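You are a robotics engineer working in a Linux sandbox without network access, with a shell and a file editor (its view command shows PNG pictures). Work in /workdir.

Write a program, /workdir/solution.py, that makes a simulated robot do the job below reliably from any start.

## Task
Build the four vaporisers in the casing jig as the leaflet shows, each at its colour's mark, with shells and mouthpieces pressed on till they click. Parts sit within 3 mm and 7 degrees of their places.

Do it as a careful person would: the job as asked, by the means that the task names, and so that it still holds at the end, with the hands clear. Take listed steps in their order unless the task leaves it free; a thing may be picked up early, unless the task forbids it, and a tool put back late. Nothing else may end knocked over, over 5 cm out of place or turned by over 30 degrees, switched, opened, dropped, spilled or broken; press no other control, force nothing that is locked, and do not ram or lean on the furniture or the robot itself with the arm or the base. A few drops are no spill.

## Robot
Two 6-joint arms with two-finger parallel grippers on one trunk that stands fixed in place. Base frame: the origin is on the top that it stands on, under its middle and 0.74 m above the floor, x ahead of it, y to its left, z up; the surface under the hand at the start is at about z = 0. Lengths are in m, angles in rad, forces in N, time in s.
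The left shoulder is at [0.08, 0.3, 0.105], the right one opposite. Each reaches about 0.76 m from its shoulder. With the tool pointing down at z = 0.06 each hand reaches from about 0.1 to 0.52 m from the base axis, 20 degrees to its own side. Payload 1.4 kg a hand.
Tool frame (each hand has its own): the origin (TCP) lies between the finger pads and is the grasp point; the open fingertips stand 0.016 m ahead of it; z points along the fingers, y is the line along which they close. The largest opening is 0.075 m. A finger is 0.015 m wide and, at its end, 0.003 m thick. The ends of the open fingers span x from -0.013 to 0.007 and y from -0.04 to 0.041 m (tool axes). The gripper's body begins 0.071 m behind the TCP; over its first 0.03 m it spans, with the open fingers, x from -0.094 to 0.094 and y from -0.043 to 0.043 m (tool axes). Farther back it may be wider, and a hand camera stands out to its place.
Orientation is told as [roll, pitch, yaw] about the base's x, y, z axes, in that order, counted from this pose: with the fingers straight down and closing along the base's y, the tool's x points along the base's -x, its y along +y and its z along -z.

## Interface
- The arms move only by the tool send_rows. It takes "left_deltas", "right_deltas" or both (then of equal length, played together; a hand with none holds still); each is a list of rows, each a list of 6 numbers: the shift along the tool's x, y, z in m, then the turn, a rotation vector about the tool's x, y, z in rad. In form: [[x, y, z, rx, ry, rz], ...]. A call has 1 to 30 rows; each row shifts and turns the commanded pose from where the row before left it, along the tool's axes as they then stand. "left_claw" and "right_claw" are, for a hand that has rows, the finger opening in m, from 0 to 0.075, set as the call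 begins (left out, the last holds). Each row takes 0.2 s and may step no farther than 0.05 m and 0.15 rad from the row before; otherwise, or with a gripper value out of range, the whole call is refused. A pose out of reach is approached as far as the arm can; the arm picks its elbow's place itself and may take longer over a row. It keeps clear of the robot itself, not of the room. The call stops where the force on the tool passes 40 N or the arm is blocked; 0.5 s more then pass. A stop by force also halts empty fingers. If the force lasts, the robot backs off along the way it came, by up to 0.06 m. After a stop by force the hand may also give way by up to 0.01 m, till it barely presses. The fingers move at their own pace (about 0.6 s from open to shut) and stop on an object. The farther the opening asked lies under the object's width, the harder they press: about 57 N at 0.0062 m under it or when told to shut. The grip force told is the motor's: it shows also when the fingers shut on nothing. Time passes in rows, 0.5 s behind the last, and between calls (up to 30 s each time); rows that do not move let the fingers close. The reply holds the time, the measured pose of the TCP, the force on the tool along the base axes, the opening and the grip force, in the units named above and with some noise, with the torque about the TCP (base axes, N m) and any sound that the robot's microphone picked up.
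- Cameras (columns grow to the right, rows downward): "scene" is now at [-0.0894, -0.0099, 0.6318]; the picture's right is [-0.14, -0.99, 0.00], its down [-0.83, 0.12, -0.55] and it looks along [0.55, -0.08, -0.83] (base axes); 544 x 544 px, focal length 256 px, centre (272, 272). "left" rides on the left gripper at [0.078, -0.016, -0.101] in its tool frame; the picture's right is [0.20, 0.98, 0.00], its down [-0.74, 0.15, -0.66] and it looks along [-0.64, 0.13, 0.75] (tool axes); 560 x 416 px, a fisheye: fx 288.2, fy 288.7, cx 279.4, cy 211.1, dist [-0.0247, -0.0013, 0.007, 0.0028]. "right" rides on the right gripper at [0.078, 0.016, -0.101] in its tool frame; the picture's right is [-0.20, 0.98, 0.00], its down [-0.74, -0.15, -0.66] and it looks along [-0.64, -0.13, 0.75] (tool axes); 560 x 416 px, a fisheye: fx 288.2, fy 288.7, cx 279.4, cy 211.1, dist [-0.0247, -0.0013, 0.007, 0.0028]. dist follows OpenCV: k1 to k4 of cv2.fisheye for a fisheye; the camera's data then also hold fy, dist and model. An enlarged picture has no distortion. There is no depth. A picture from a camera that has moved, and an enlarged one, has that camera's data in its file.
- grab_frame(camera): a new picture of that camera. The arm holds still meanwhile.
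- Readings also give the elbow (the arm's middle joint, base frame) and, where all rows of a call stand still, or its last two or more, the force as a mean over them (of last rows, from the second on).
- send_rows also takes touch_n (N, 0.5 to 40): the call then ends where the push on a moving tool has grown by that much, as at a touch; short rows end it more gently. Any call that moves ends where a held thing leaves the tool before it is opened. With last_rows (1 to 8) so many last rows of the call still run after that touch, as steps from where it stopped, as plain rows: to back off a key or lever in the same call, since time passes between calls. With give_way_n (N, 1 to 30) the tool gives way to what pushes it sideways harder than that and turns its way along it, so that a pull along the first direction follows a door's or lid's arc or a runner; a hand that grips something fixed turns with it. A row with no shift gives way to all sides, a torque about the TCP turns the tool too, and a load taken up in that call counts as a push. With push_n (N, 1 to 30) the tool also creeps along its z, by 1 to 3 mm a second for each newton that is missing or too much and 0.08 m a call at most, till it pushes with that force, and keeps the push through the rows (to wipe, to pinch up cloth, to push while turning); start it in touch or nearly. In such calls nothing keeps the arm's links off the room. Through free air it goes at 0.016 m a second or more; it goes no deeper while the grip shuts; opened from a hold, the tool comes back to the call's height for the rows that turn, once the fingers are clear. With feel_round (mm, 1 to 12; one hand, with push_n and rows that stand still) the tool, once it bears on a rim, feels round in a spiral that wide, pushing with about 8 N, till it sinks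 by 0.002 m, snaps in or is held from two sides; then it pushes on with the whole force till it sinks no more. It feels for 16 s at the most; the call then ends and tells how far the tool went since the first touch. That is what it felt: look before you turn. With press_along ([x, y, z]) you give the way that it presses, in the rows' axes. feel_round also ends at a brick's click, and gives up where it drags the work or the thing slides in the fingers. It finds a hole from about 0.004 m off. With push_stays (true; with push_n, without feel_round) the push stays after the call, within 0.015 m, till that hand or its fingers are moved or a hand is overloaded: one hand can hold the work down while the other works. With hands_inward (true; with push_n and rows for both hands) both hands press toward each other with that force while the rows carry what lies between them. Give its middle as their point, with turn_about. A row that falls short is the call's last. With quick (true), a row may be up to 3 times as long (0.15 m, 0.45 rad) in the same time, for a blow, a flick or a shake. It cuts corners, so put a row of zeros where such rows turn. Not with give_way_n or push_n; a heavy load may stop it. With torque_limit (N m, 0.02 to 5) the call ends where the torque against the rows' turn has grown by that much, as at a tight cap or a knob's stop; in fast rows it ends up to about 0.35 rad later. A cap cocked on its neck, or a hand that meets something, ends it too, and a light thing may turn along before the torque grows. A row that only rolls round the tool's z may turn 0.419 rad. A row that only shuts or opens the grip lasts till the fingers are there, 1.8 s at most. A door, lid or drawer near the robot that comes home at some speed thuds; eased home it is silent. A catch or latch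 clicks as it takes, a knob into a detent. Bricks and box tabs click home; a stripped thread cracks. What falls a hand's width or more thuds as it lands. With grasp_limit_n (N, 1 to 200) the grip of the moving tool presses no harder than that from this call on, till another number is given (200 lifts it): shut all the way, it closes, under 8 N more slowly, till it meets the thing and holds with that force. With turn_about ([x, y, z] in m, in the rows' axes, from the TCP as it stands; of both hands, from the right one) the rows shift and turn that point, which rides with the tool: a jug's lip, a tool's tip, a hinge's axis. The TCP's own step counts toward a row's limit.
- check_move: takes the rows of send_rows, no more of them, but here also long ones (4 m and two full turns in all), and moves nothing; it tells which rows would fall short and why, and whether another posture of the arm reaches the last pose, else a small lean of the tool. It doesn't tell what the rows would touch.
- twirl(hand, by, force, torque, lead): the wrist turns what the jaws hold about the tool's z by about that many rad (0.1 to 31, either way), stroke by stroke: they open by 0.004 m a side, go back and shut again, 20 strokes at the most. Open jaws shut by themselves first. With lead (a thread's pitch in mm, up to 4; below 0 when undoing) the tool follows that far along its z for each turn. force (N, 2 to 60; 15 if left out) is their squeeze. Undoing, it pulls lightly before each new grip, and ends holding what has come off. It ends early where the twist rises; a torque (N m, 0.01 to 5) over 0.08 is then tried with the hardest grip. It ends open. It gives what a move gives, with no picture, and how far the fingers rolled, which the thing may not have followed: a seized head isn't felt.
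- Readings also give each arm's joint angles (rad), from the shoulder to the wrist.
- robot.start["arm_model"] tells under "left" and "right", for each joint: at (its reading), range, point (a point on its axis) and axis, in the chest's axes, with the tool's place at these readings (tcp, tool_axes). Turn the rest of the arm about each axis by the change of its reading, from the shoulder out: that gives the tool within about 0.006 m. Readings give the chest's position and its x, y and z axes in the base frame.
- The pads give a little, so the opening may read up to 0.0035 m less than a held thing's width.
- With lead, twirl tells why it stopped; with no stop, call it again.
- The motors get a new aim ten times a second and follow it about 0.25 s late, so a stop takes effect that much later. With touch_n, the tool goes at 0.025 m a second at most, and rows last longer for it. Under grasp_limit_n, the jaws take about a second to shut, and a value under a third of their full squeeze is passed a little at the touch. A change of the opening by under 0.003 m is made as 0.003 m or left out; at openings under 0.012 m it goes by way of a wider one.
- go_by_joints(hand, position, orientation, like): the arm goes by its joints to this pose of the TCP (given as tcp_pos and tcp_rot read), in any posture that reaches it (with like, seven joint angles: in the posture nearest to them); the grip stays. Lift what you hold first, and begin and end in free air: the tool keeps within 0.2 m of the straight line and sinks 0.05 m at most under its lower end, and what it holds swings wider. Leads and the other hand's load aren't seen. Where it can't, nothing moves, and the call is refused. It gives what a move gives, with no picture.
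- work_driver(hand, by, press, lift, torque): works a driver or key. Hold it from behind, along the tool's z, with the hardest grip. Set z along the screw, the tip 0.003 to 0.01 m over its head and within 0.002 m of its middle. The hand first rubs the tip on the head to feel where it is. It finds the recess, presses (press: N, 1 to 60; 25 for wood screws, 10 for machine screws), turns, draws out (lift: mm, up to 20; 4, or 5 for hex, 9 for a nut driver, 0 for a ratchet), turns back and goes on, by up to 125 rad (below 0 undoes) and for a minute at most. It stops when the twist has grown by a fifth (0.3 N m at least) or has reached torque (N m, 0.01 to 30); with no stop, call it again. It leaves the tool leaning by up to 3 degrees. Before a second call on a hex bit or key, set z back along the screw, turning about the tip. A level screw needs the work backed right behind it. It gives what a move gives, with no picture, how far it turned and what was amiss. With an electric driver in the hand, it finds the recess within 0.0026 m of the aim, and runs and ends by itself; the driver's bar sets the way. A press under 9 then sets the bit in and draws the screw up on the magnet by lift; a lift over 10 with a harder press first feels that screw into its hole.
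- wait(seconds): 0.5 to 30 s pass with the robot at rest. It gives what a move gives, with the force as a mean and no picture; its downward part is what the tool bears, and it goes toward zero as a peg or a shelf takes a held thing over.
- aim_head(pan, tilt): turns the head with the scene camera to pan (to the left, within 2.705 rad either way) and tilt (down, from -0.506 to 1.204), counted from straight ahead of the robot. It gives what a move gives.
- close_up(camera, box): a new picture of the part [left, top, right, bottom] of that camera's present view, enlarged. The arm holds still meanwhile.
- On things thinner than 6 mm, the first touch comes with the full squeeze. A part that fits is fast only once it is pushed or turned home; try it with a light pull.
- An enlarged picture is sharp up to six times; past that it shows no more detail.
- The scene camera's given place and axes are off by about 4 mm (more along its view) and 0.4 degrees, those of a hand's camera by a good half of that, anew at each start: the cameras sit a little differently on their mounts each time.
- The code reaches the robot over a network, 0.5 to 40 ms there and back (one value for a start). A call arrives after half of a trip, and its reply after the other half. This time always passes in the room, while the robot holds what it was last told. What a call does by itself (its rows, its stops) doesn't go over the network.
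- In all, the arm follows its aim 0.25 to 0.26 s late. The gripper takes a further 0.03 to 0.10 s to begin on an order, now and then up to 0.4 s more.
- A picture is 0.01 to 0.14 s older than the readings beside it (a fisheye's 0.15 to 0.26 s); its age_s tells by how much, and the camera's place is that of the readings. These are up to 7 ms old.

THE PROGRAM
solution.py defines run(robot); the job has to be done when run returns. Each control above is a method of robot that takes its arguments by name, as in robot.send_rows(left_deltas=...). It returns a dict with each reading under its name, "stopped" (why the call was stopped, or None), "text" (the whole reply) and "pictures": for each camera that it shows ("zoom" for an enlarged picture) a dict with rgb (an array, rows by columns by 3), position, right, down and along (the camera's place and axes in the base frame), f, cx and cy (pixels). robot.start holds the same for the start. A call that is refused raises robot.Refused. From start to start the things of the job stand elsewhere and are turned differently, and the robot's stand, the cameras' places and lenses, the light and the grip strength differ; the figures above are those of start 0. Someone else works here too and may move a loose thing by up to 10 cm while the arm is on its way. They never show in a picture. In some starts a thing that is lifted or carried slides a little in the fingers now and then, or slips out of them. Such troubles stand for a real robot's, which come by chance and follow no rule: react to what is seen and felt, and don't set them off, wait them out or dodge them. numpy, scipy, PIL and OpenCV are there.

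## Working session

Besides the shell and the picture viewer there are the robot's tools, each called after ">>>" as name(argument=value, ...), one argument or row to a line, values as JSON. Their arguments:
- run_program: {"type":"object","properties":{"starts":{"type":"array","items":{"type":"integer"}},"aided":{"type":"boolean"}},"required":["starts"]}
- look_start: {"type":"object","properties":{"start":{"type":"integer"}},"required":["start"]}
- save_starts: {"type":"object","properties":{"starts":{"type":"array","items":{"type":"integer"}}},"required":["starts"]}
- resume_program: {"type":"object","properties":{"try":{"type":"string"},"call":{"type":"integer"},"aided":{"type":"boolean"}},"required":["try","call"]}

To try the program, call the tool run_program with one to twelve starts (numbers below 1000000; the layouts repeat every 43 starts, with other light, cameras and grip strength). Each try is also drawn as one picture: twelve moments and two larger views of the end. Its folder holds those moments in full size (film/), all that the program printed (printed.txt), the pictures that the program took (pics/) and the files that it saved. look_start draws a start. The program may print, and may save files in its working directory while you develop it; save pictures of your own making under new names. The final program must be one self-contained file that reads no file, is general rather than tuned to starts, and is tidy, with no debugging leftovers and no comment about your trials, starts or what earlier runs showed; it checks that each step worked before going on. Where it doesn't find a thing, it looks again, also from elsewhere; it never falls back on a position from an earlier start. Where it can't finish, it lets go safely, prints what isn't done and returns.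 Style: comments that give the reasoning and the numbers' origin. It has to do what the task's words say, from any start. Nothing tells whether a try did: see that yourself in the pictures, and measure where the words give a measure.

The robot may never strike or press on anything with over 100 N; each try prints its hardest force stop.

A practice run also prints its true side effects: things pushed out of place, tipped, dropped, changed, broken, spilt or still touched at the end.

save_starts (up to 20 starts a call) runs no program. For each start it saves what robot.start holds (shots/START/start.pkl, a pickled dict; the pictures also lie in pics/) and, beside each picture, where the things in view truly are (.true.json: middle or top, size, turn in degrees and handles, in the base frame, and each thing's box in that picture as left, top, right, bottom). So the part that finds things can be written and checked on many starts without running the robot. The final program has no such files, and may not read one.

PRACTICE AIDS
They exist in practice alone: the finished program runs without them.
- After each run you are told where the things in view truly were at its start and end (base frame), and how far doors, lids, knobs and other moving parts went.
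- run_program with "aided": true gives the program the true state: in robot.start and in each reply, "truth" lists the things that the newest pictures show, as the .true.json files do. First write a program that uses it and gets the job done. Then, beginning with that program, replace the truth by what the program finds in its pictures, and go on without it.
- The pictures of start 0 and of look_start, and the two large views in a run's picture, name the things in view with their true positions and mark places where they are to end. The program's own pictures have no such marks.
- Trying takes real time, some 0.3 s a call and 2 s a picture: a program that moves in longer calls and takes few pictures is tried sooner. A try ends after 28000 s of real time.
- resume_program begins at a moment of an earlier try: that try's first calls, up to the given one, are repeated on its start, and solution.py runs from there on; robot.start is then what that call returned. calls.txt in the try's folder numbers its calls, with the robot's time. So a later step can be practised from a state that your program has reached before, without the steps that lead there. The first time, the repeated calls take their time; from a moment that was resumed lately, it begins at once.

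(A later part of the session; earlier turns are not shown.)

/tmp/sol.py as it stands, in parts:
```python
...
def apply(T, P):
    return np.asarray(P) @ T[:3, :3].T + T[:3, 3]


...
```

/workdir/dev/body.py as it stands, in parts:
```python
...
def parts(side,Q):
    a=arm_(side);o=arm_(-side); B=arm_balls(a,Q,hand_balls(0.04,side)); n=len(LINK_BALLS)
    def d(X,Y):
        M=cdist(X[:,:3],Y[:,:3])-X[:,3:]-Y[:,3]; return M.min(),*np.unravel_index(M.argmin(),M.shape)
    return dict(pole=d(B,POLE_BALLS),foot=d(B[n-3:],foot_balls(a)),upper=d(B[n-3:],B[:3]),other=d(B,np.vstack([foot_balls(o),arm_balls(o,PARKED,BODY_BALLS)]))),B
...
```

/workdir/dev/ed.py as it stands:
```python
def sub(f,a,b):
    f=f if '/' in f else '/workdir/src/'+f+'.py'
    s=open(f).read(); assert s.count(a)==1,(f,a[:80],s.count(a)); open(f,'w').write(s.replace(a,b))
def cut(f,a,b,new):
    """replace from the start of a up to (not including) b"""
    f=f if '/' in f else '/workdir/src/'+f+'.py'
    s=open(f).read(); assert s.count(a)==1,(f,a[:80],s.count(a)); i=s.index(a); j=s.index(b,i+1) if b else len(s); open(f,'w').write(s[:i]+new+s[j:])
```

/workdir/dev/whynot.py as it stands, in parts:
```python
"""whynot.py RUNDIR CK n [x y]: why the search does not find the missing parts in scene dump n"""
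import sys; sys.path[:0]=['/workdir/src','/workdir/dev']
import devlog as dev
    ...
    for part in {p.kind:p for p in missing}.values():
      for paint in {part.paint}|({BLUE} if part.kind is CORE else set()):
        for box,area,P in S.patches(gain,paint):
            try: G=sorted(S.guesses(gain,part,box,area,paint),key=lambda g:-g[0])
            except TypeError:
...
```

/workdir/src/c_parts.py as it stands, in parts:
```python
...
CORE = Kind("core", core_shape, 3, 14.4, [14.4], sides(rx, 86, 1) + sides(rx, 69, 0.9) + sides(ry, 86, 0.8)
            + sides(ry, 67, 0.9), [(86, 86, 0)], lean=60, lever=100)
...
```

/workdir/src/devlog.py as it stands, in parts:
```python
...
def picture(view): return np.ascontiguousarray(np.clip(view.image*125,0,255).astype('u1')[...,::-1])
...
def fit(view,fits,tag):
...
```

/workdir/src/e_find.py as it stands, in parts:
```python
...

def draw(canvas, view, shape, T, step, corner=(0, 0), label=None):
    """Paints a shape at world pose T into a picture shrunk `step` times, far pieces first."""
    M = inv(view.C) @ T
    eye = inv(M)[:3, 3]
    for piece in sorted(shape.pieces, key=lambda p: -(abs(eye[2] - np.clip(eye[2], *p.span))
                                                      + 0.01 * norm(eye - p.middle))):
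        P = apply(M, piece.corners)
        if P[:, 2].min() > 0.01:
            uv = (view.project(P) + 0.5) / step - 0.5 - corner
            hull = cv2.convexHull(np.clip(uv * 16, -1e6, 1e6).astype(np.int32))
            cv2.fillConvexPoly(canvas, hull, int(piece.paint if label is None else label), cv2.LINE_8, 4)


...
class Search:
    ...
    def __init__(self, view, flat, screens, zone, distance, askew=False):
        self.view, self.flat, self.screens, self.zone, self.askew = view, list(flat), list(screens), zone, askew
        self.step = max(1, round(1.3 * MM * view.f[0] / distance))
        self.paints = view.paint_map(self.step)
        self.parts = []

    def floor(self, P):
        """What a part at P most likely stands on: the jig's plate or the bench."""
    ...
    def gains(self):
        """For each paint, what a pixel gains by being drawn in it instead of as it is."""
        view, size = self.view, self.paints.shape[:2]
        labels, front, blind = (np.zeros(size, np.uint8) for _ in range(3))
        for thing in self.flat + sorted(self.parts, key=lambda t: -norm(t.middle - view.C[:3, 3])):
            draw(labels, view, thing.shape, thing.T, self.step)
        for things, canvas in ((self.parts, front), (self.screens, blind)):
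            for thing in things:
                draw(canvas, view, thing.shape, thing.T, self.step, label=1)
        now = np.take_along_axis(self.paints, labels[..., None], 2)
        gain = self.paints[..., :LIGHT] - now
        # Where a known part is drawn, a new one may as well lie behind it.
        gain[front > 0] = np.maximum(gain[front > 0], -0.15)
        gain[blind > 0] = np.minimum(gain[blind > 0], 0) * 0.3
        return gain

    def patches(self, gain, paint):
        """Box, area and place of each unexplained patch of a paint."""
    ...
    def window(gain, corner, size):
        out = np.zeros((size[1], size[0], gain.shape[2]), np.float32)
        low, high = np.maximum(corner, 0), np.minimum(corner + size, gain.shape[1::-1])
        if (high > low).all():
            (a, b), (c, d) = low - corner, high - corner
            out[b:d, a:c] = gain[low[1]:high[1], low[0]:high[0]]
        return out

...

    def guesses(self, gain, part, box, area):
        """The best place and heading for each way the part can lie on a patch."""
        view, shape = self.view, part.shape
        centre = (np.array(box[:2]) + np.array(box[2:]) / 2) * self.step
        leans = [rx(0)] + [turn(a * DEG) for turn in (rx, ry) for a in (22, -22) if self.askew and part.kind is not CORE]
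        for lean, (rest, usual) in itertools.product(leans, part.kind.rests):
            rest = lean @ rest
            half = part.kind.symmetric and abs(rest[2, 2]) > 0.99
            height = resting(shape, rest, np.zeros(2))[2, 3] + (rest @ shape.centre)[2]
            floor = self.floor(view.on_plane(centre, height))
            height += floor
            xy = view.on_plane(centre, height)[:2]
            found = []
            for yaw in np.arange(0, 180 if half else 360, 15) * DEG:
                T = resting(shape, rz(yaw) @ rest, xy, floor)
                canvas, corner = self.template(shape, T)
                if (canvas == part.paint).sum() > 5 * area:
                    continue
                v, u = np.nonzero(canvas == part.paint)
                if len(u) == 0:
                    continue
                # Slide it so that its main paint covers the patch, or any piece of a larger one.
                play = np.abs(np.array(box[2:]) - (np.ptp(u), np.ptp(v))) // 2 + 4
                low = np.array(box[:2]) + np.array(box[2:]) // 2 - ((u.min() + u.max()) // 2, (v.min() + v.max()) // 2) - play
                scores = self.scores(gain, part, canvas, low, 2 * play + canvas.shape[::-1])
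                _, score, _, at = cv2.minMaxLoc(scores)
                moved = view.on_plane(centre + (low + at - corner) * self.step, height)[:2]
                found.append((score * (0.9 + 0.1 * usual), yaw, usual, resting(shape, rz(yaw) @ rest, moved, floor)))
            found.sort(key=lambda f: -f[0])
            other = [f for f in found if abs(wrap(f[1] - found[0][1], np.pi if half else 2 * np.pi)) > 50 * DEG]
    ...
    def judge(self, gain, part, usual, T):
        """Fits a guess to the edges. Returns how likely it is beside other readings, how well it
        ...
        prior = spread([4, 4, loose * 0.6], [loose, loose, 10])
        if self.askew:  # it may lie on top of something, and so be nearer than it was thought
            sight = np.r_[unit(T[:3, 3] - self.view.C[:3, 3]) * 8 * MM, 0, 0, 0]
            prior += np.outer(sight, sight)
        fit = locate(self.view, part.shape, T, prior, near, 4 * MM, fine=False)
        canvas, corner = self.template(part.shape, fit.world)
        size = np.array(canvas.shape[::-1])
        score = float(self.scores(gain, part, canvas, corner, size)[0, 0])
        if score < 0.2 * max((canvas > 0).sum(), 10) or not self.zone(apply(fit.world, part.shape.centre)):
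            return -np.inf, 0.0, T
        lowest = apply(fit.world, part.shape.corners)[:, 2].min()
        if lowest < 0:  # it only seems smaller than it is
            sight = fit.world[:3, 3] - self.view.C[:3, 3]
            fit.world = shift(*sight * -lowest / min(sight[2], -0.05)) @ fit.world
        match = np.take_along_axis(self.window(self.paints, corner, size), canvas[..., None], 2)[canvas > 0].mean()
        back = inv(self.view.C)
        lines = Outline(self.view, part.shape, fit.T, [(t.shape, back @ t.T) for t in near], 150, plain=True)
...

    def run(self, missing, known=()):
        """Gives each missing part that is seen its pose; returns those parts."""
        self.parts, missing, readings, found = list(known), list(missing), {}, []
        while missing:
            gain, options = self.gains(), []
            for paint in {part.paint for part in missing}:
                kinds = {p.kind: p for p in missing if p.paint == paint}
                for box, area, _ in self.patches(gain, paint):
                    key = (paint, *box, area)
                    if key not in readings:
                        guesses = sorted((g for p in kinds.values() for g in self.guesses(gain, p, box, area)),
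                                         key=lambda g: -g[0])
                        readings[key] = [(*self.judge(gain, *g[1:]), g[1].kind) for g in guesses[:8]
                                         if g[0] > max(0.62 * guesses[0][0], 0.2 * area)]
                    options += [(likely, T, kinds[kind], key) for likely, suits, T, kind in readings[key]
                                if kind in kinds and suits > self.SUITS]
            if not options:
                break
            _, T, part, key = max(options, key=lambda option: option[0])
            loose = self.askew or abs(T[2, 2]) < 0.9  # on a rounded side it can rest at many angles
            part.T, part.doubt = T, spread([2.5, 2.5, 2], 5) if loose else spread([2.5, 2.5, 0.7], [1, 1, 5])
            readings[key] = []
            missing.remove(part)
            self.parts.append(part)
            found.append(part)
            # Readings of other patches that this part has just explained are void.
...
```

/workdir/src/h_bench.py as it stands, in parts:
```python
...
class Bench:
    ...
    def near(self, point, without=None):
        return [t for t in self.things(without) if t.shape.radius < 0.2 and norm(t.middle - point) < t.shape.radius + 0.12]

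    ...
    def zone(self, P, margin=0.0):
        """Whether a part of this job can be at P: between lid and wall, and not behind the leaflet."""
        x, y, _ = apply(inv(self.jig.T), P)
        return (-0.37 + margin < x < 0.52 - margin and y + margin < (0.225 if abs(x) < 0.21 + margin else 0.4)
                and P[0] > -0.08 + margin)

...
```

View /tmp/m.png

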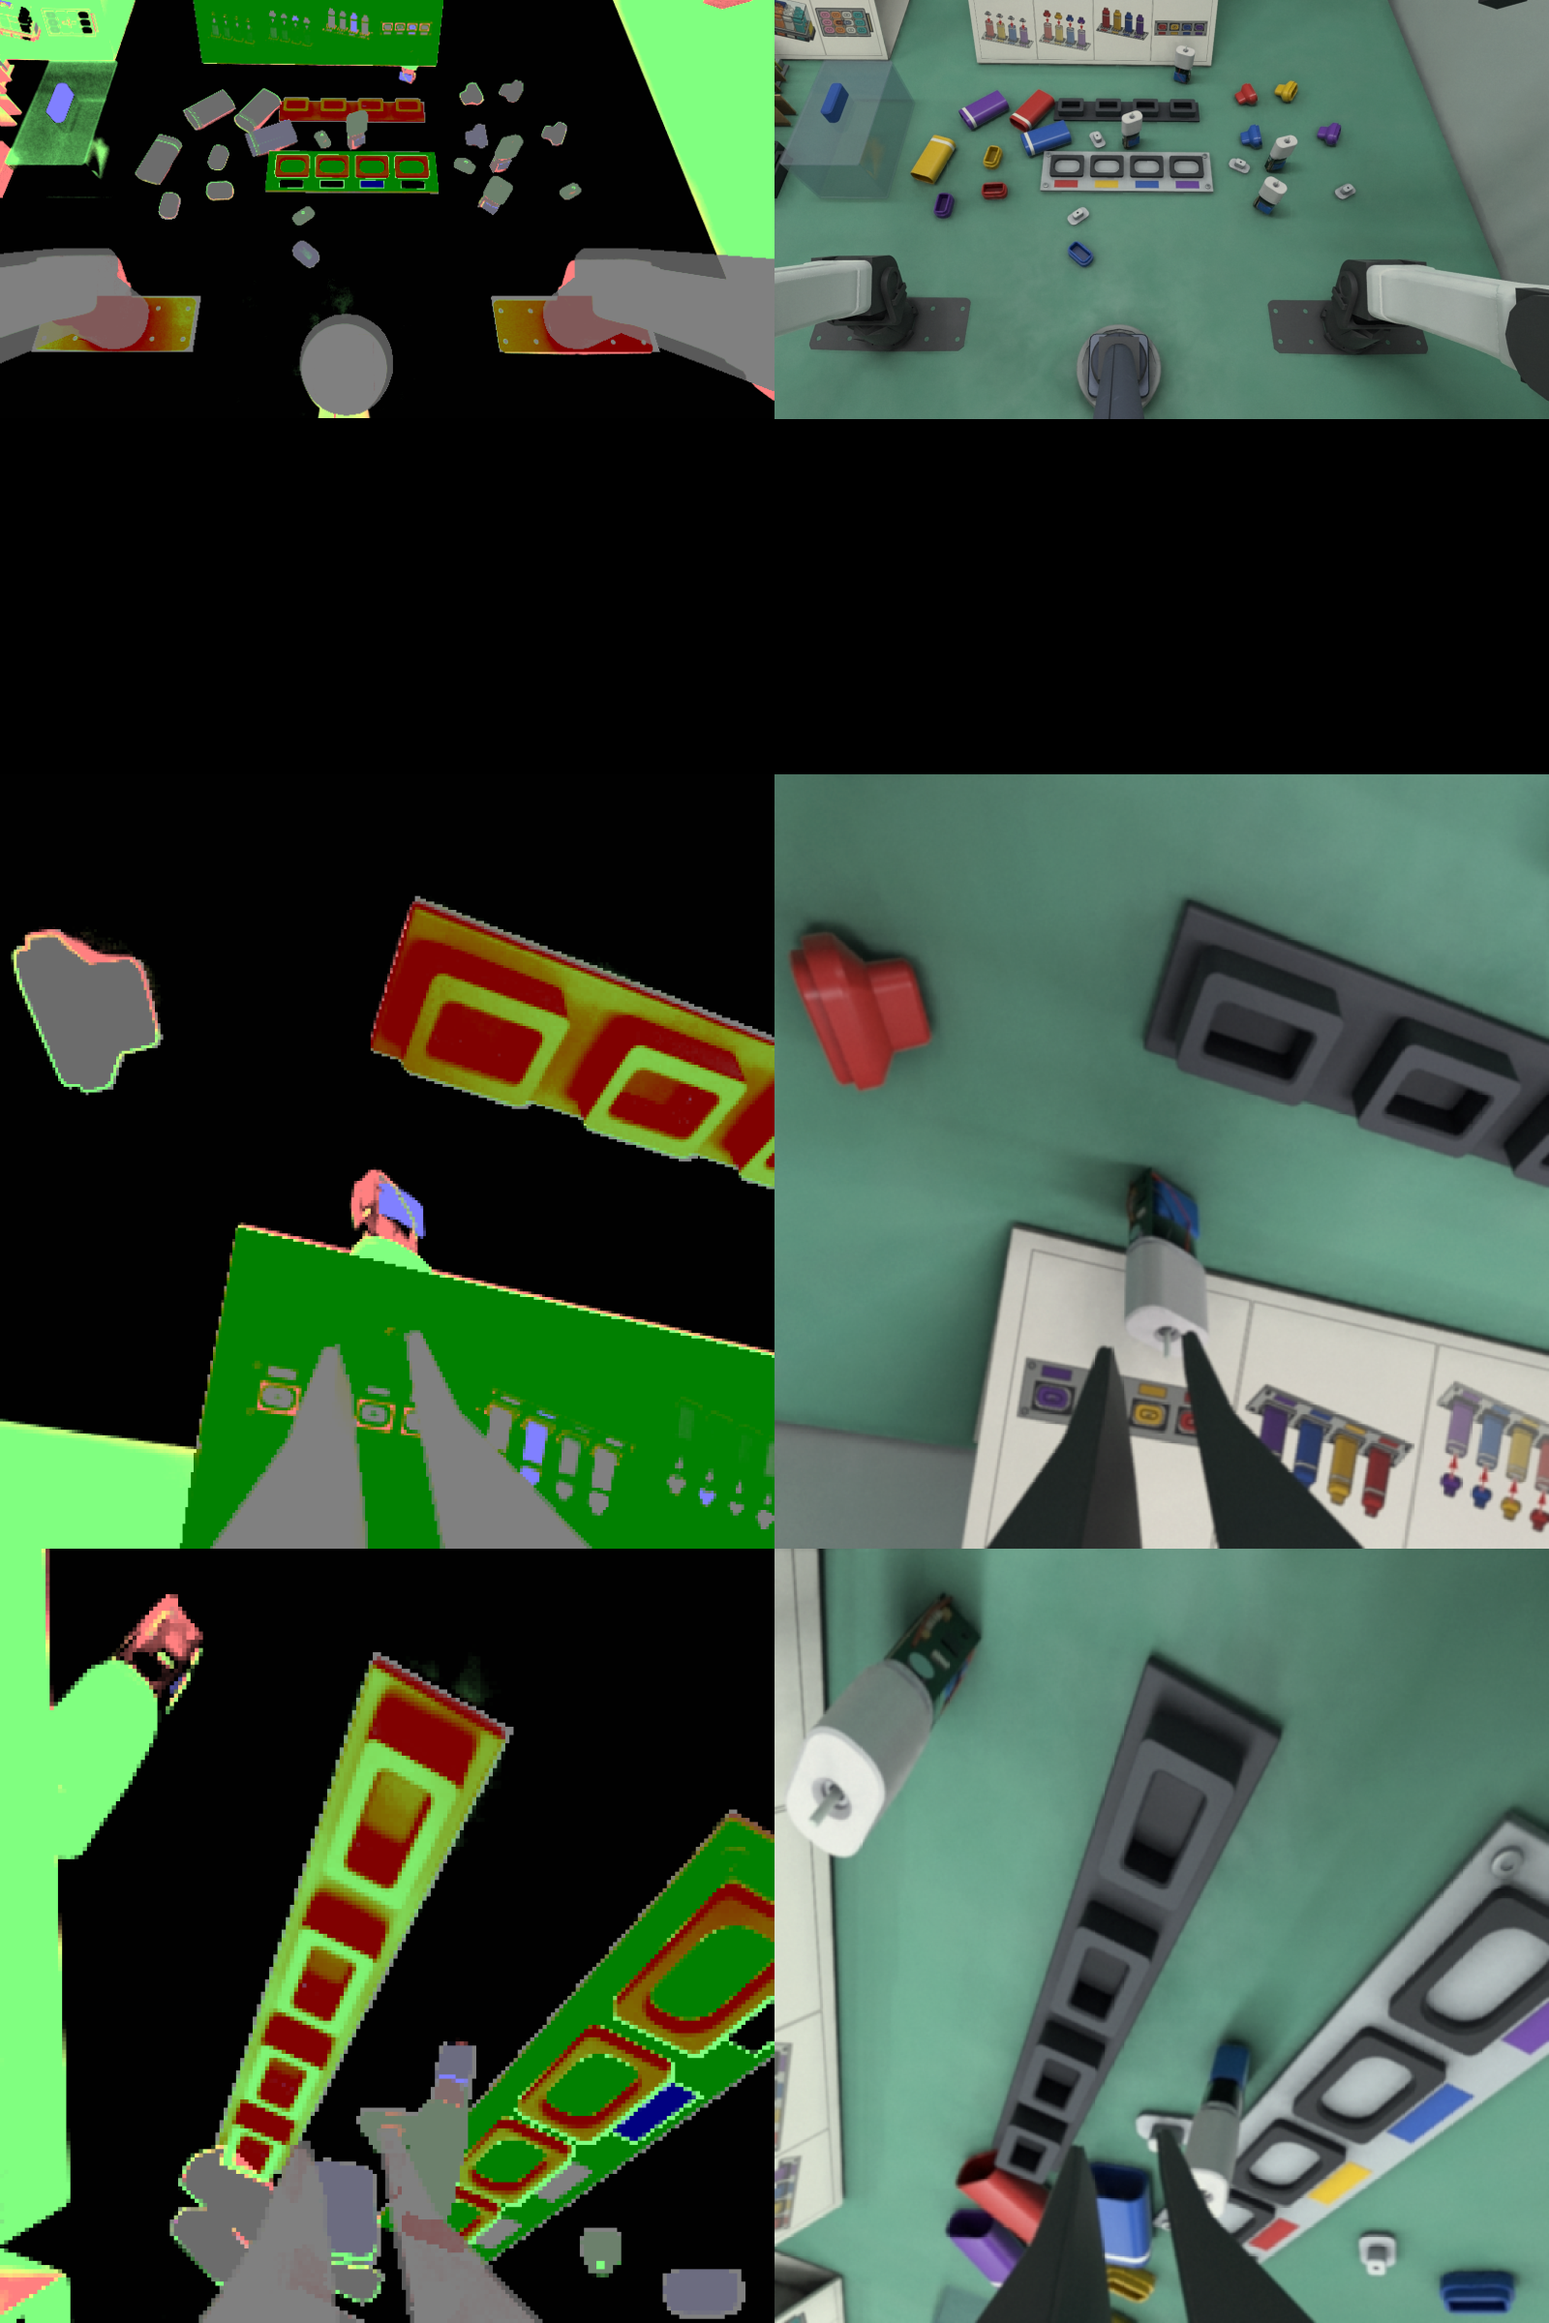

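```bash
cd /workdir && sed -n 110,290p src/d_view.py; cat src/b_shape.py
```

```text
        sight = unit(eye - shape.points)
        f1, f2 = (shape.n1 * sight).sum(1), (shape.n2 * sight).sum(1)
        chosen = np.flatnonzero(shape.exact & ((f1 * f2 < 0) | ((f1 > 0) & (f2 > 0) & shape.crease)))
        P = apply(T, shape.points[chosen])
        chosen = chosen[view.inside(view.project(P), 4) & (P[:, 2] > 0.02)]
        if len(chosen) > 2 * most:
            chosen = chosen[np.linspace(0, len(chosen) - 1, 2 * most).astype(int)]
        P = apply(T, shape.points[chosen])
        uv, depth = view.project(P), np.linalg.norm(P, axis=1)
        run = unit(view.project(P + 1e-4 * shape.tangents[chosen] @ T[:3, :3].T) - uv)
        normal = run[:, ::-1] * (1, -1)
        aside = np.maximum(1.5, 0.35 * MM * view.f[0] / depth)[:, None] * normal
        rays = view.rays(np.vstack([uv - aside, uv + aside]))
        own, piece = shape.hit(T, rays)
        paint = np.where(np.isinf(own), BENCH, shape.paints[piece])
        met, depths = own.copy(), np.tile(depth, 2)
        for other, pose_ in others:
            centre = apply(pose_, other.centre)
            near = np.flatnonzero(np.linalg.norm(np.cross(rays, centre), axis=1) < other.radius)
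            if len(near):
                t, piece = other.hit(pose_, rays[near])
                closer = t < met[near]
                met[near[closer]], paint[near[closer]] = t[closer], other.paints[piece[closer]]
        in_front = (met < depths - 4 * MM).reshape(2, -1)
        hidden = in_front.all(0) | (in_front & (met < own).reshape(2, -1)).any(0)
        mine = np.isfinite(own).reshape(2, -1)
        before, after = paint.reshape(2, -1)
        # The more telling paint is the key: a colour before the mat; black is told by lightness.
        rank = np.array([2, 3, 3, 3, 3, 1, 0, 0])
        first = rank[before] + 0.5 * mine[0] >= rank[after] + 0.5 * mine[1]
        key, sign = np.where(first, before, after), np.where(first, 1, -1)
        grey = rank[key] < 3
        key[grey & ((before == BLACK) | (after == BLACK))] = LIGHT
        sign[(before == after) | (grey & ((before == MIXED) | (after == MIXED)))] = 0
        keep = np.flatnonzero(~hidden & mine.any(0) & ((sign != 0) | plain))
        self.points, self.uv, self.normal = shape.points[chosen[keep]], uv[keep], normal[keep]
        self.key, self.sign = key[keep], sign[keep]
        self.view, self.plain = view, plain

    def __len__(self):
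        return len(self.points)

    def move(self, T):
        self.uv = self.view.project(apply(T, self.points))

    def search(self, reach):
        """Offset (px) along each normal to the best edge within reach, and its strength."""
        w = 2 if reach < 5 else int(2 + reach / 5)
        s = np.arange(-reach - w - 1, reach + w + 2)
        line = self.uv[:, None] + s[None, :, None] * self.normal[:, None]
        side = self.normal[:, None, ::-1] * (1, -1)
        colour = sum(self.view.sample(line + k * side) for k in (-1, 0, 1)) / 3
        n = np.arange(len(self))
        levels = np.dstack([paints_of(colour)[n, :, self.key], np.log(np.maximum(colour, 0) + 0.15)])
        total = np.cumsum(np.pad(levels, ((0, 0), (1, 0), (0, 0))), 1)
        at = np.arange(w + 1, len(s) - w - 1)
        steps = (total[:, at] - total[:, at - w] - total[:, at + w + 1] + total[:, at + 1]) / w
        step = np.tanh(1.2 * steps[..., 0] * (self.sign * np.where(self.key == LIGHT, 1.6, 1))[:, None])
        if self.plain:
            step = np.maximum(step, 0) + 0.5 * np.tanh(4 * np.abs(steps[..., 1:]).max(2))
        step *= self.view.inside(line[:, at], 1)
        best = (step * np.exp(-0.5 * (s[at] / (reach + 1.0)) ** 2)).argmax(1)
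        strength, i = step[n, best], at[best]
        # The paint maps are not linear in a blurred edge; its true place is where the
        # colour itself changes fastest.
        window = colour[n[:, None], i[:, None] + np.arange(-3, 4)]
        change = np.diff(window, axis=1) @ unit(window[:, -1] - window[:, 0])[..., None]
        weight = np.maximum(change[..., 0] - 0.4 * change.max(1), 0) + 1e-9
        return s[i] + weight @ np.arange(-2.5, 3) / weight.sum(1), strength

    def slide(self, reach, spread_px=None):
        """The shift of the whole outline (px) that suits the paint maps best, and how well."""
        step = int(np.clip(round(reach / 16), 1, 6))
        maps = self.view.paint_map(step)
        use = np.flatnonzero(self.sign)[::max(1, len(self) // 120)]
        k = np.arange(-(reach // step), reach // step + 1, dtype=np.int32)
        du, dv = (g.ravel() for g in np.meshgrid(k, k))
        score = 0
        for way in (-1, 1):
            u, v = np.round((self.uv[use] + 0.5) / step - 0.5 + way * 1.6 * self.normal[use]).astype(np.int32).T
            values = maps[np.clip(v[:, None] + dv, 0, maps.shape[0] - 1),
                          np.clip(u[:, None] + du, 0, maps.shape[1] - 1), self.key[use, None]]
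            score = score - way * self.sign[use, None] * values
        score = np.clip(score, -1, 1).mean(0)
        best = (score - 0.05 * (du * du + dv * dv) * (step / reach) ** 2).argmax()
        return np.array([du[best], dv[best]]) * step, score[best]


def colour_shown(view, shape, T, others):
    """How much of a shape's colour the picture shows where it should; 1 if little of it is in sight."""
    uv = view.project(apply(T, shape.corners))
    grid = np.stack(np.meshgrid(*np.linspace(uv.min(0), uv.max(0), 24).T), -1)
    rays = view.rays(grid.reshape(-1, 2))
    depth, piece = shape.hit(T, rays)
    coloured = np.array([p.paint in COLOURS and not p.dark for p in shape.pieces])
    use = np.flatnonzero(np.isfinite(depth) & coloured[piece] & view.inside(grid).ravel())
    for other, pose_ in others:
        if len(use) >= 60:
            use = use[other.hit(pose_, rays[use])[0] > depth[use] - MM]
    return paints_of(view.sample(grid)).reshape(len(rays), -1)[use, shape.paints[piece[use]]].mean() if len(use) >= 60 else 1.0


class Fit:
    """Pose T of a shape in the camera's frame, from a guess with covariance `prior`.

    `support` is the share of its outline that is found on an edge and `sharpness` the share found
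    to within 0.3 mm; `info` is what the picture alone tells about the pose (inverse covariance),
    `count` the number of points in view, `evidence` how many more of them fit than would by chance.
    """

    def __init__(self, view, shape, guess, prior, others=(), slack=3 * MM, start=None, fine=True):
        self.args = view, shape, guess, prior, others, slack  # DEV
        self.T = guess.copy() if start is None else start.copy()
        self.support, self.sharpness, self.evidence, self.count = 0.0, 0.0, 0.0, 0
        self.info, most = np.zeros((6, 6)), 260 if fine else 120
        middle = apply(self.T, shape.centre)
        depth = norm(middle) if shape.radius < 0.06 else max(0.6 * norm(middle), 0.1)
        scale = view.f[0] / depth
        reach = int(np.clip(slack * scale, 3, 100))
        if reach > 14:
            outline = Outline(view, shape, self.T, others, most)
            if len(outline) < 12:
                return
            duv = outline.slide(reach)[0]
            uv = outline.uv.mean(0)
            distance = np.linalg.norm(apply(self.T, outline.points), axis=1).mean()
            self.T[:3, 3] += (view.rays(uv + duv) - view.rays(uv)) * distance
            reach = int(np.clip(reach / 3, 10, 20))
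        # Light and shade make an outline look some 0.2 mm larger or smaller all round, which
        # passes for a shift along the line of sight. That share is taken out again at the end.
        swell = np.r_[middle * 0.2 * MM / shape.radius, 0, 0, 0]
        belief = np.linalg.inv(prior + np.outer(swell, swell))
        reaches = [reach] * 2 + [r for r in (12, 8, 5) if r < reach] + [3] * (2 + fine)
        for k, reach in enumerate(reaches):
            plain = fine and k >= 2 and reach <= max(5, MM * scale)  # else any edge nearby would do
            if k % 2 == 0 or k == len(reaches) - 1 or plain > outline.plain:
                outline = Outline(view, shape, self.T, others, most, plain)
            if len(outline) < 12:
                if plain or not fine:
                    return
                continue
            outline.move(self.T)
            offset, strength = outline.search(reach)
            target = outline.uv + offset[:, None] * outline.normal
            found = ramp(strength, 0.18, 0.45)
            for width in (0.6, 0.35, 0.25):
                P = apply(self.T, outline.points)
                uv = view.project(P)
                slope = np.stack([((view.project(P + 1e-5 * e) - uv) * outline.normal).sum(1)
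                                  for e in np.eye(3)], 1) / 1e-5
                J = np.hstack([slope, np.cross(P - self.T[:3, 3], slope)])
                miss = ((target - uv) * outline.normal).sum(1)
                soft = max(reach * width, 0.2 * MM * scale)
                weight = found / (1 + (miss / soft) ** 2) ** 2
                # Neighbouring points share their errors: count them as 40 independent ones,
                # each off by the blur (0.35 px) and the model's own error (0.1 mm).
                weight *= min(1, 40 / len(miss)) / (0.35 ** 2 + (0.1 * MM * scale) ** 2 + 0.1 * (reach - 3))
                info, pull = (J.T * weight) @ J, (J.T * weight) @ miss
                self.T = nudge(self.T, np.linalg.solve(info + belief, pull + belief @ gap(self.T, guess)))
        self.T = nudge(self.T, -swell * (swell @ belief @ gap(guess, self.T)))
        self.info = info - np.outer(info @ swell, info @ swell) / (1 + swell @ info @ swell)
        self.count = len(outline)
        share = np.where(outline.sign == 0, 0.15, 1)  # a crease shows only in some lights
        if fine:  # edges alone can deceive: an empty nest has just the outline of a cap
            found = found * ramp(colour_shown(view, shape, self.T, others), 0.03, 0.15)
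        self.support = float(np.average(found * (np.abs(miss) < max(1.5, 0.45 * MM * scale)), weights=share))
        self.sharpness = float(np.average(found * np.exp(-(miss / max(0.8, 0.3 * MM * scale)) ** 2), weights=share))
        self.evidence = (self.sharpness - 0.2) * share.sum()
        self.outline, self.miss, self.found = outline, miss, found  # DEV


def best_fit(view, shape, guess, prior, others=(), slack=3 * MM, start=None):
    """A wide search can end on a neighbouring edge; then one that keeps nearer does better."""
    fit = Fit(view, shape, guess, prior, others, slack, start)
    for narrow in (2.2 * MM, 1 * MM):
        if fit.support < 0.85 and narrow < slack:
            fit = max(fit, Fit(view, shape, guess, prior, others, narrow, start), key=lambda f: f.evidence)
    return fit
from a_geom import *  # DEV


# ---------------------------------------------------------------------------
# Shapes: every thing is a union of painted convex pieces.
# ---------------------------------------------------------------------------
BENCH, RED, YELLOW, BLUE, PURPLE, WHITE, BLACK, MIXED, LIGHT = range(9)
COLOURS = {RED: "red", YELLOW: "yellow", BLUE: "blue", PURPLE: "purple"}


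def ring(z, length, width, radius=0.0, x=0.0, y=0.0):
    """Corner points (m) of a rounded rectangle given in mm."""
    arc = np.linspace(0, np.pi / 2, 7 if radius > 4.5 else 4 if radius > 0 else 1)
    points = []
    for k, (sx, sy) in enumerate(((1, 1), (-1, 1), (-1, -1), (1, -1))):
        for a in arc + k * np.pi / 2:
            points.append((x + sx * (length / 2 - radius) + radius * np.cos(a),
                           y + sy * (width / 2 - radius) + radius * np.sin(a), z))
    return np.array(points) * MM


def along_edges(A, B, spacing):
    """Evenly spaced points on the segments A-B, with the index of each one's segment."""
    counts = np.maximum(1, np.round(np.linalg.norm(B - A, axis=1) / spacing)).astype(int)
    index = np.repeat(np.arange(len(A)), counts)
    part = np.concatenate([(np.arange(n) + 0.5) / n for n in counts])[:, None]
    return A[index] + part * (B - A)[index], index


class Piece:
    """The convex hull of some points. A rough piece fills space, but its edges are not sought."""

    def __init__(self, paint, *points, dark=False, rough=False):
        self.paint, self.dark, self.rough = paint, dark, rough
        hull = ConvexHull(np.vstack(points))
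        self.corners = hull.points[hull.vertices]
        self.middle, self.span = self.corners.mean(0), (self.corners[:, 2].min(), self.corners[:, 2].max())
        self.planes = np.unique(hull.equations.round(6), axis=0)
        normals = hull.equations[:, :3]
        edges = [(*np.delete(hull.simplices[i], k), i, j)
                 for i, row in enumerate(hull.neighbors) for k, j in enumerate(row)
                 if i < j and normals[i] @ normals[j] < 0.9995]
        a, b, i, j = np.array(edges).T
        self.edges = hull.points[a], hull.points[b], normals[i], normals[j]

    def scaled(self, scale):
        piece = Piece(self.paint, self.corners * scale, dark=self.dark, rough=self.rough)
        a, b, n1, n2 = self.edges
        piece.edges = a * scale, b * scale, unit(n1 / scale), unit(n2 / scale)
        return piece


class Shape:
    """Pieces, and points on their edges that a picture can be searched for."""

    def __init__(self, pieces, spacing=2 * MM):
        self.pieces = pieces
        self.corners = np.vstack([p.corners for p in pieces])
        self.low, self.high = self.corners.min(0), self.corners.max(0)
        self.centre = (self.low + self.high) / 2
        self.radius = np.linalg.norm(self.corners - self.centre, axis=1).max()
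        A, B, n1, n2 = (np.vstack(column) for column in zip(*(p.edges for p in pieces)))
        self.points, i = along_edges(A, B, spacing)
        self.tangents, self.n1, self.n2 = unit(B - A)[i], n1[i], n2[i]
        self.crease = np.abs((self.n1 * self.n2).sum(1) - 0.9) > 0.0999
        self.exact = np.repeat([not p.rough for p in pieces], [len(p.edges[0]) for p in pieces])[i]
        self.planes = np.vstack([p.planes for p in pieces])
        self.first = np.cumsum([0] + [len(p.planes) for p in pieces[:-1]])
        self.paints = np.array([p.paint for p in pieces])

    def hit(self, T, rays):
        """Depth and piece where rays from the origin first meet the shape at pose T."""
        eye = inv(T)[:3, 3]
        slope = (rays @ T[:3, :3] @ self.planes[:, :3].T).astype(np.float32)
        height = (self.planes[:, :3] @ eye + self.planes[:, 3]).astype(np.float32)
        t = -height / np.where(np.abs(slope) < 1e-9, np.float32(1e-9), slope)
        enter = np.maximum.reduceat(np.where(slope < 0, t, -np.inf), self.first, axis=1)
        leave = np.minimum.reduceat(np.where(slope >= 0, t, np.inf), self.first, axis=1)
        enter[(enter > leave) | (enter < 0)] = np.inf
        nearest = enter.argmin(1)
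        return enter[np.arange(len(rays)), nearest], nearest

    def distance(self, P):
        """Signed distance of points from the shape; a little too small beside corners."""
        heights = P @ self.planes[:, :3].T + self.planes[:, 3]
        return np.maximum.reduceat(heights, self.first, axis=1).min(1)


def block(paint, z0, z1, *outline, rough=False, **place):
    return Piece(paint, ring(z0, *outline, **place), ring(z1, *outline, **place), rough=rough)


def filler(z0, z1, *outline, **place):
    return block(MIXED, z0, z1, *outline, rough=True, **place)


def hollow(paint, z, *outline, facing=1, deep=0.0):
    """The mouth of a hollow in a face at height z: a dark film, with its edge `deep` down a chamfer."""
    piece = Piece(paint, ring(z - 0.03, *outline), ring(z + 0.03, *outline), dark=True)
    edge = ring(z - facing * deep, *outline)
    normal = np.tile(facing * UP, (len(edge), 1))
    piece.edges = edge, np.roll(edge, 1, 0), normal, normal
    return piece
```

```bash
cd /workdir && export OMP_NUM_THREADS=1 OPENBLAS_NUM_THREADS=1; cat > /tmp/e.py <<'E'
import sys; sys.path.insert(0,'/workdir/dev')
from ed import *
sub('e_find','''        P = apply(M, piece.corners)
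        if P[:, 2].min() > 0.01:
            uv =''','''        P = apply(M, piece.corners) - (0, 0, NEAREST)
        A, B = P[P[:, 2] > 0][:, None], P[P[:, 2] <= 0]
        if len(A):  # what lies behind the camera is cut off
            P = np.vstack([A[:, 0], (A + (B - A) * A[..., 2:] / (A - B)[..., 2:]).reshape(-1, 3)]) + (0, 0, NEAREST)
            uv =''')
sub('e_find','''def draw(canvas,''','''NEAREST = 20 * MM  # nothing nearer to a camera is drawn


def draw(canvas,''')
sub('e_find','''        self.parts = []

    def floor''','''        self.parts, self.labels = [], None

    def floor''')
sub('e_find','''        now = np.take_along_axis(self.paints, labels[..., None], 2)
        gain = self.paints[..., :LIGHT] - now
''','''        self.labels = labels[..., None]
        gain = self.paints[..., :LIGHT] - np.take_along_axis(self.paints, self.labels, 2)
''')
sub('e_find','''    def guesses(self, gain, part, box, area):
        """The best place and heading for each way the part can lie on a patch."""''','''    def guesses(self, gain, part, paint, box, area):
        """The best place and heading for each way the part can lie on a patch of one of its paints."""''')
sub('e_find','''                if (canvas == part.paint).sum() > 5 * area:
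                    continue
                v, u = np.nonzero(canvas == part.paint)
                if len(u) == 0:
                    continue
                # Slide it so that its main paint covers the patch, or any piece of a larger one.''','''                v, u = np.nonzero(canvas == paint)
                if not 0 < len(u) <= 5 * area:
                    continue
                # Slide it so that this paint covers the patch, or any piece of a larger one.''')
sub('e_find','''        if score < 0.2 * max((canvas > 0).sum(), 10) or not self.zone(apply(fit.world, part.shape.centre)):''',
'''        stands_out = (canvas > 0) & (canvas != self.window(self.labels, corner, size)[..., 0])
        if score < 0.2 * max(stands_out.sum(), 10) or not self.zone(apply(fit.world, part.shape.centre)):''')
cut('e_find','''    def run(self, missing, known=()):''','''            if not options:
                break''','''    def options(self, gain, paint, parts, readings):
        """The readings of a paint's patches as one of these parts that suit the picture."""
        kinds = {part.kind: part for part in parts}
        for box, area, _ in self.patches(gain, paint):
            key = (paint, *box, area, paint == parts[0].paint)
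            if key not in readings:
                guesses = sorted((g for p in kinds.values() for g in self.guesses(gain, p, paint, box, area)),
                                 key=lambda g: -g[0])
                readings[key] = [(*self.judge(gain, *g[1:]), g[1].kind) for g in guesses[:8]
                                 if g[0] > max(0.62 * guesses[0][0], 0.2 * area)]
            yield from ((likely, T, kinds[kind], key) for likely, suits, T, kind in readings[key]
                        if kind in kinds and suits > self.SUITS)

    def run(self, missing, known=()):
        """Gives each missing part that is seen its pose; returns those parts."""
        self.parts, missing, readings, found = list(known), list(missing), {}, []
        while missing:
            gain, cores = self.gains(), [part for part in missing if part.kind is CORE]
            options = [option for paint in {part.paint for part in missing}
                       for option in self.options(gain, paint, [p for p in missing if p.paint == paint], readings)]
            if cores and not options:  # before the white leaflet, a core shows only by its battery or its board
                options = [option for paint in (BLUE, BLACK) for option in self.options(gain, paint, cores, readings)]
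''')
sub('h_bench','''if t.shape.radius < 0.2 and norm''','''if t.name != "wall" and norm''')
E
cat dev/ed.py; python3 /tmp/e.py; sed -i 's/G=sorted(S.guesses(gain,part,box,area,paint)/G=sorted(S.guesses(gain,part,paint,box,area)/; s/({BLUE} if/({BLUE,BLACK} if/' dev/whynot.py; sed -n '/def options/,$p' src/e_find.py | tail -32;  python3 dev/whynot.py 028_start16 ck0067.pkl 3,18,21 | grep -v -- '-inf'
```

```text
def sub(f,a,b):
    f=f if '/' in f else '/workdir/src/'+f+'.py'
    s=open(f).read(); assert s.count(a)==1,(f,a[:80],s.count(a)); open(f,'w').write(s.replace(a,b))
def cut(f,a,b,new):
    """replace from the start of a up to (not including) b"""
    f=f if '/' in f else '/workdir/src/'+f+'.py'
    s=open(f).read(); assert s.count(a)==1,(f,a[:80],s.count(a)); i=s.index(a); j=s.index(b,i+1) if b else len(s); open(f,'w').write(s[:i]+new+s[j:])
            key = (paint, *box, area, paint == parts[0].paint)
            if key not in readings:
                guesses = sorted((g for p in kinds.values() for g in self.guesses(gain, p, paint, box, area)),
                                 key=lambda g: -g[0])
                readings[key] = [(*self.judge(gain, *g[1:]), g[1].kind) for g in guesses[:8]
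                                 if g[0] > max(0.62 * guesses[0][0], 0.2 * area)]
            yield from ((likely, T, kinds[kind], key) for likely, suits, T, kind in readings[key]
                        if kind in kinds and suits > self.SUITS)

    def run(self, missing, known=()):
        """Gives each missing part that is seen its pose; returns those parts."""
        self.parts, missing, readings, found = list(known), list(missing), {}, []
        while missing:
            gain, cores = self.gains(), [part for part in missing if part.kind is CORE]
            options = [option for paint in {part.paint for part in missing}
                       for option in self.options(gain, paint, [p for p in missing if p.paint == paint], readings)]
            if cores and not options:  # before the white leaflet, a core shows only by its battery or its board
                options = [option for paint in (BLUE, BLACK) for option in self.options(gain, paint, cores, readings)]
            if not options:
                break
            _, T, part, key = max(options, key=lambda option: option[0])
            loose = self.askew or abs(T[2, 2]) < 0.9  # on a rounded side it can rest at many angles
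            part.T, part.doubt = T, spread([2.5, 2.5, 2], 5) if loose else spread([2.5, 2.5, 0.7], [1, 1, 5])
            readings[key] = []
            missing.remove(part)
            self.parts.append(part)
            found.append(part)
            # Readings of other patches that this part has just explained are void.
            for key, old in list(readings.items()):
                if any(norm(apply(r[2], r[3].centre) - part.middle) < 0.06 for r in old):
                    del readings[key]
        return found
view 3 ['core']
 patch 3 [420, 76, 13, 9] 78 [ 481. -103.   15.]
    guess 196 tilt 0 [ 488. -107.    0.] -> 9.78 2.56 [0.9  0.63 0.32 2.56] [ 488. -107.   -0.]
    guess 171 tilt 0 [ 491. -108.    0.] -> 9.00 1.94 [0.91 0.38 0.22 1.94] [ 491. -107.    0.]
    guess 121 tilt 86 [ 480. -104.    7.] -> 8.92 2.03 [0.81 0.66 0.23 2.03] [ 475. -103.   14.]
    guess 120 tilt 69 [ 477. -104.    6.] -> 8.31 1.65 [0.83 0.43 0.14 1.65] [ 478. -103.    7.]
 patch 5 [425, 69, 13, 5] 54 [ 503. -114.   15.]
 patch 5 [335, 429, 16, 11] 129 [-50.  25.  15.]
    guess 172 tilt 0 [-55.  14.   0.] -> 7.36 1.03 [0.59 0.   0.15 1.03] [-55.  14.   0.]
    guess 172 tilt 0 [-55.  14.   0.] -> 7.36 1.03 [0.59 0.   0.15 1.03] [-55.  14.   0.]
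 patch 5 [353, 432, 34, 8] 161 [-52. -10.  15.]
 patch 6 [645, 0, 6, 10] 36 [ 669. -524.   15.]
 patch 6 [426, 73, 9, 5] 41 [ 493. -111.   15.]
    guess 194 tilt 0 [ 488. -107.    0.] -> 9.78 2.56 [0.9  0.63 0.32 2.56] [ 488. -107.   -0.]
    guess 172 tilt 0 [ 491. -108.    0.] -> 9.00 1.94 [0.91 0.38 0.22 1.94] [ 491. -107.    0.]
    guess 121 tilt 86 [ 480. -104.    7.] -> 8.92 2.03 [0.81 0.66 0.23 2.03] [ 475. -103.   14.]
    guess 114 tilt 69 [ 472. -102.    6.] -> 8.23 1.68 [0.81 0.41 0.22 1.68] [ 467. -100.    7.]
 patch 6 [727, 200, 19, 43] 159 [ 221. -521.   15.]
    guess 806 tilt 67 [ 216. -537.   12.] -> 9.92 1.52 [0.76 0.13 0.03 1.52] [ 216. -536.   12.]
 patch 6 [750, 256, 7, 12] 45 [ 159. -521.   15.]
    guess 940 tilt 67 [ 149. -536.   12.] -> 10.08 1.57 [0.76 0.15 0.03 1.57] [ 147. -536.   12.]
 patch 6 [591, 274, 13, 26] 199 [ 125. -305.   15.]
 patch 6 [123, 277, 10, 20] 118 [124. 306.  15.]
 patch 6 [795, 405, 19, 15] 124 [ -26. -509.   15.]
 patch 6 [335, 429, 8, 11] 65 [-49.  29.  15.]
 patch 6 [342, 432, 46, 8] 217 [-52.  -3.  15.]
view 18 ['core']
 patch 3 [137, 148, 16, 18] 143 [ 480. -106.   15.]
    guess 432 tilt 0 [ 492. -107.    0.] -> 9.19 1.88 [0.87 0.52 0.3  1.88] [ 487. -108.    0.]
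    guess 286 tilt 0 [ 499. -104.    0.] -> 7.96 1.27 [0.85 0.35 0.17 1.27] [ 495. -104.    0.]
    guess 132 tilt 86 [ 480. -110.    7.] -> 7.63 1.32 [0.74 0.21 0.21 1.32] [ 475. -111.   16.]
 patch 5 [224, 99, 44, 22] 279 [406. -42.  15.]
 patch 5 [128, 167, 27, 13] 194 [ 503. -103.   15.]
    guess 224 tilt 86 [ 476. -112.    7.] -> 7.85 1.42 [0.74 0.24 0.23 1.42] [ 474. -111.   11.]
    guess 160 tilt 86 [ 476. -112.    7.] -> 7.29 1.17 [0.71 0.11 0.19 1.17] [ 477. -112.    8.]
 patch 6 [23, 59, 16, 9] 68 [ 426. -214.   15.]
 patch 6 [127, 144, 10, 18] 109 [ 479. -121.   15.]
    guess 417 tilt 0 [ 493. -106.    0.] -> 9.11 1.86 [0.87 0.55 0.3  1.86] [ 488. -107.    0.]
    guess 203 tilt 0 [ 498. -112.    0.] -> 8.18 1.67 [0.86 0.21 0.14 1.67] [ 492. -114.    0.]
    guess 109 tilt 86 [ 483. -108.    7.] -> 7.49 1.43 [0.7  0.36 0.19 1.43] [ 475. -111.   21.]
    guess 64 tilt 69 [ 484. -108.    6.] -> 7.49 1.37 [0.77 0.31 0.12 1.37] [ 481. -109.    6.]
 patch 6 [136, 160, 14, 12] 73 [ 493. -105.   15.]
    guess 294 tilt 0 [ 490. -107.    0.] -> 8.00 1.28 [0.83 0.34 0.18 1.28] [ 491. -107.    0.]
    guess 258 tilt 0 [ 494. -103.    0.] -> 7.81 1.19 [0.79 0.29 0.21 1.19] [ 491. -104.   -0.]
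view 21 ['core']
 patch 5 [11, 27, 27, 48] 864 [502. -82.  15.]
    guess 809 tilt 0 [ 489. -105.    0.] -> 11.21 2.68 [0.86 0.7  0.29 2.68] [ 488. -107.    0.]
    guess 700 tilt 0 [ 489. -105.    0.] -> 10.72 2.38 [0.79 0.51 0.27 2.38] [ 488. -106.   -0.]
    guess 621 tilt 67 [508. -43.  12.] -> 10.42 1.94 [0.87 0.5  0.07 1.94] [514. -47.  15.]
    guess 600 tilt 67 [508. -42.  10.] -> 9.64 1.58 [0.78 0.24 0.08 1.58] [507. -46.  10.]
 patch 5 [74, 47, 36, 46] 500 [415. -99.  15.]
 patch 5 [63, 92, 15, 20] 114 [428. -35.  15.]
 patch 5 [78, 98, 12, 21] 104 [403. -35.  15.]
 patch 5 [57, 120, 9, 13] 69 [429.  27.  15.]
 patch 5 [70, 125, 9, 14] 69 [402.  26.  15.]
 patch 5 [54, 140, 4, 9] 27 [427.  91.  15.]
 patch 5 [65, 144, 4, 6] 19 [403.  83.  15.]
 patch 6 [34, 12, 11, 13] 83 [ 484. -122.   15.]
    guess 795 tilt 0 [493. -99.   0.] -> 10.91 2.45 [0.89 0.5  0.26 2.45] [ 490. -106.    0.]
    guess 388 tilt 0 [ 486. -110.    0.] -> 10.25 2.11 [0.78 0.33 0.25 2.11] [ 490. -108.    0.]
    guess 306 tilt 67 [ 480. -147.   12.] -> 8.41 1.25 [0.6  0.26 0.12 1.25] [ 477. -139.   13.]
    guess 127 tilt 69 [ 481. -106.    6.] -> 8.07 0.95 [0.56 0.2  0.13 0.95] [ 484. -104.    7.]
```

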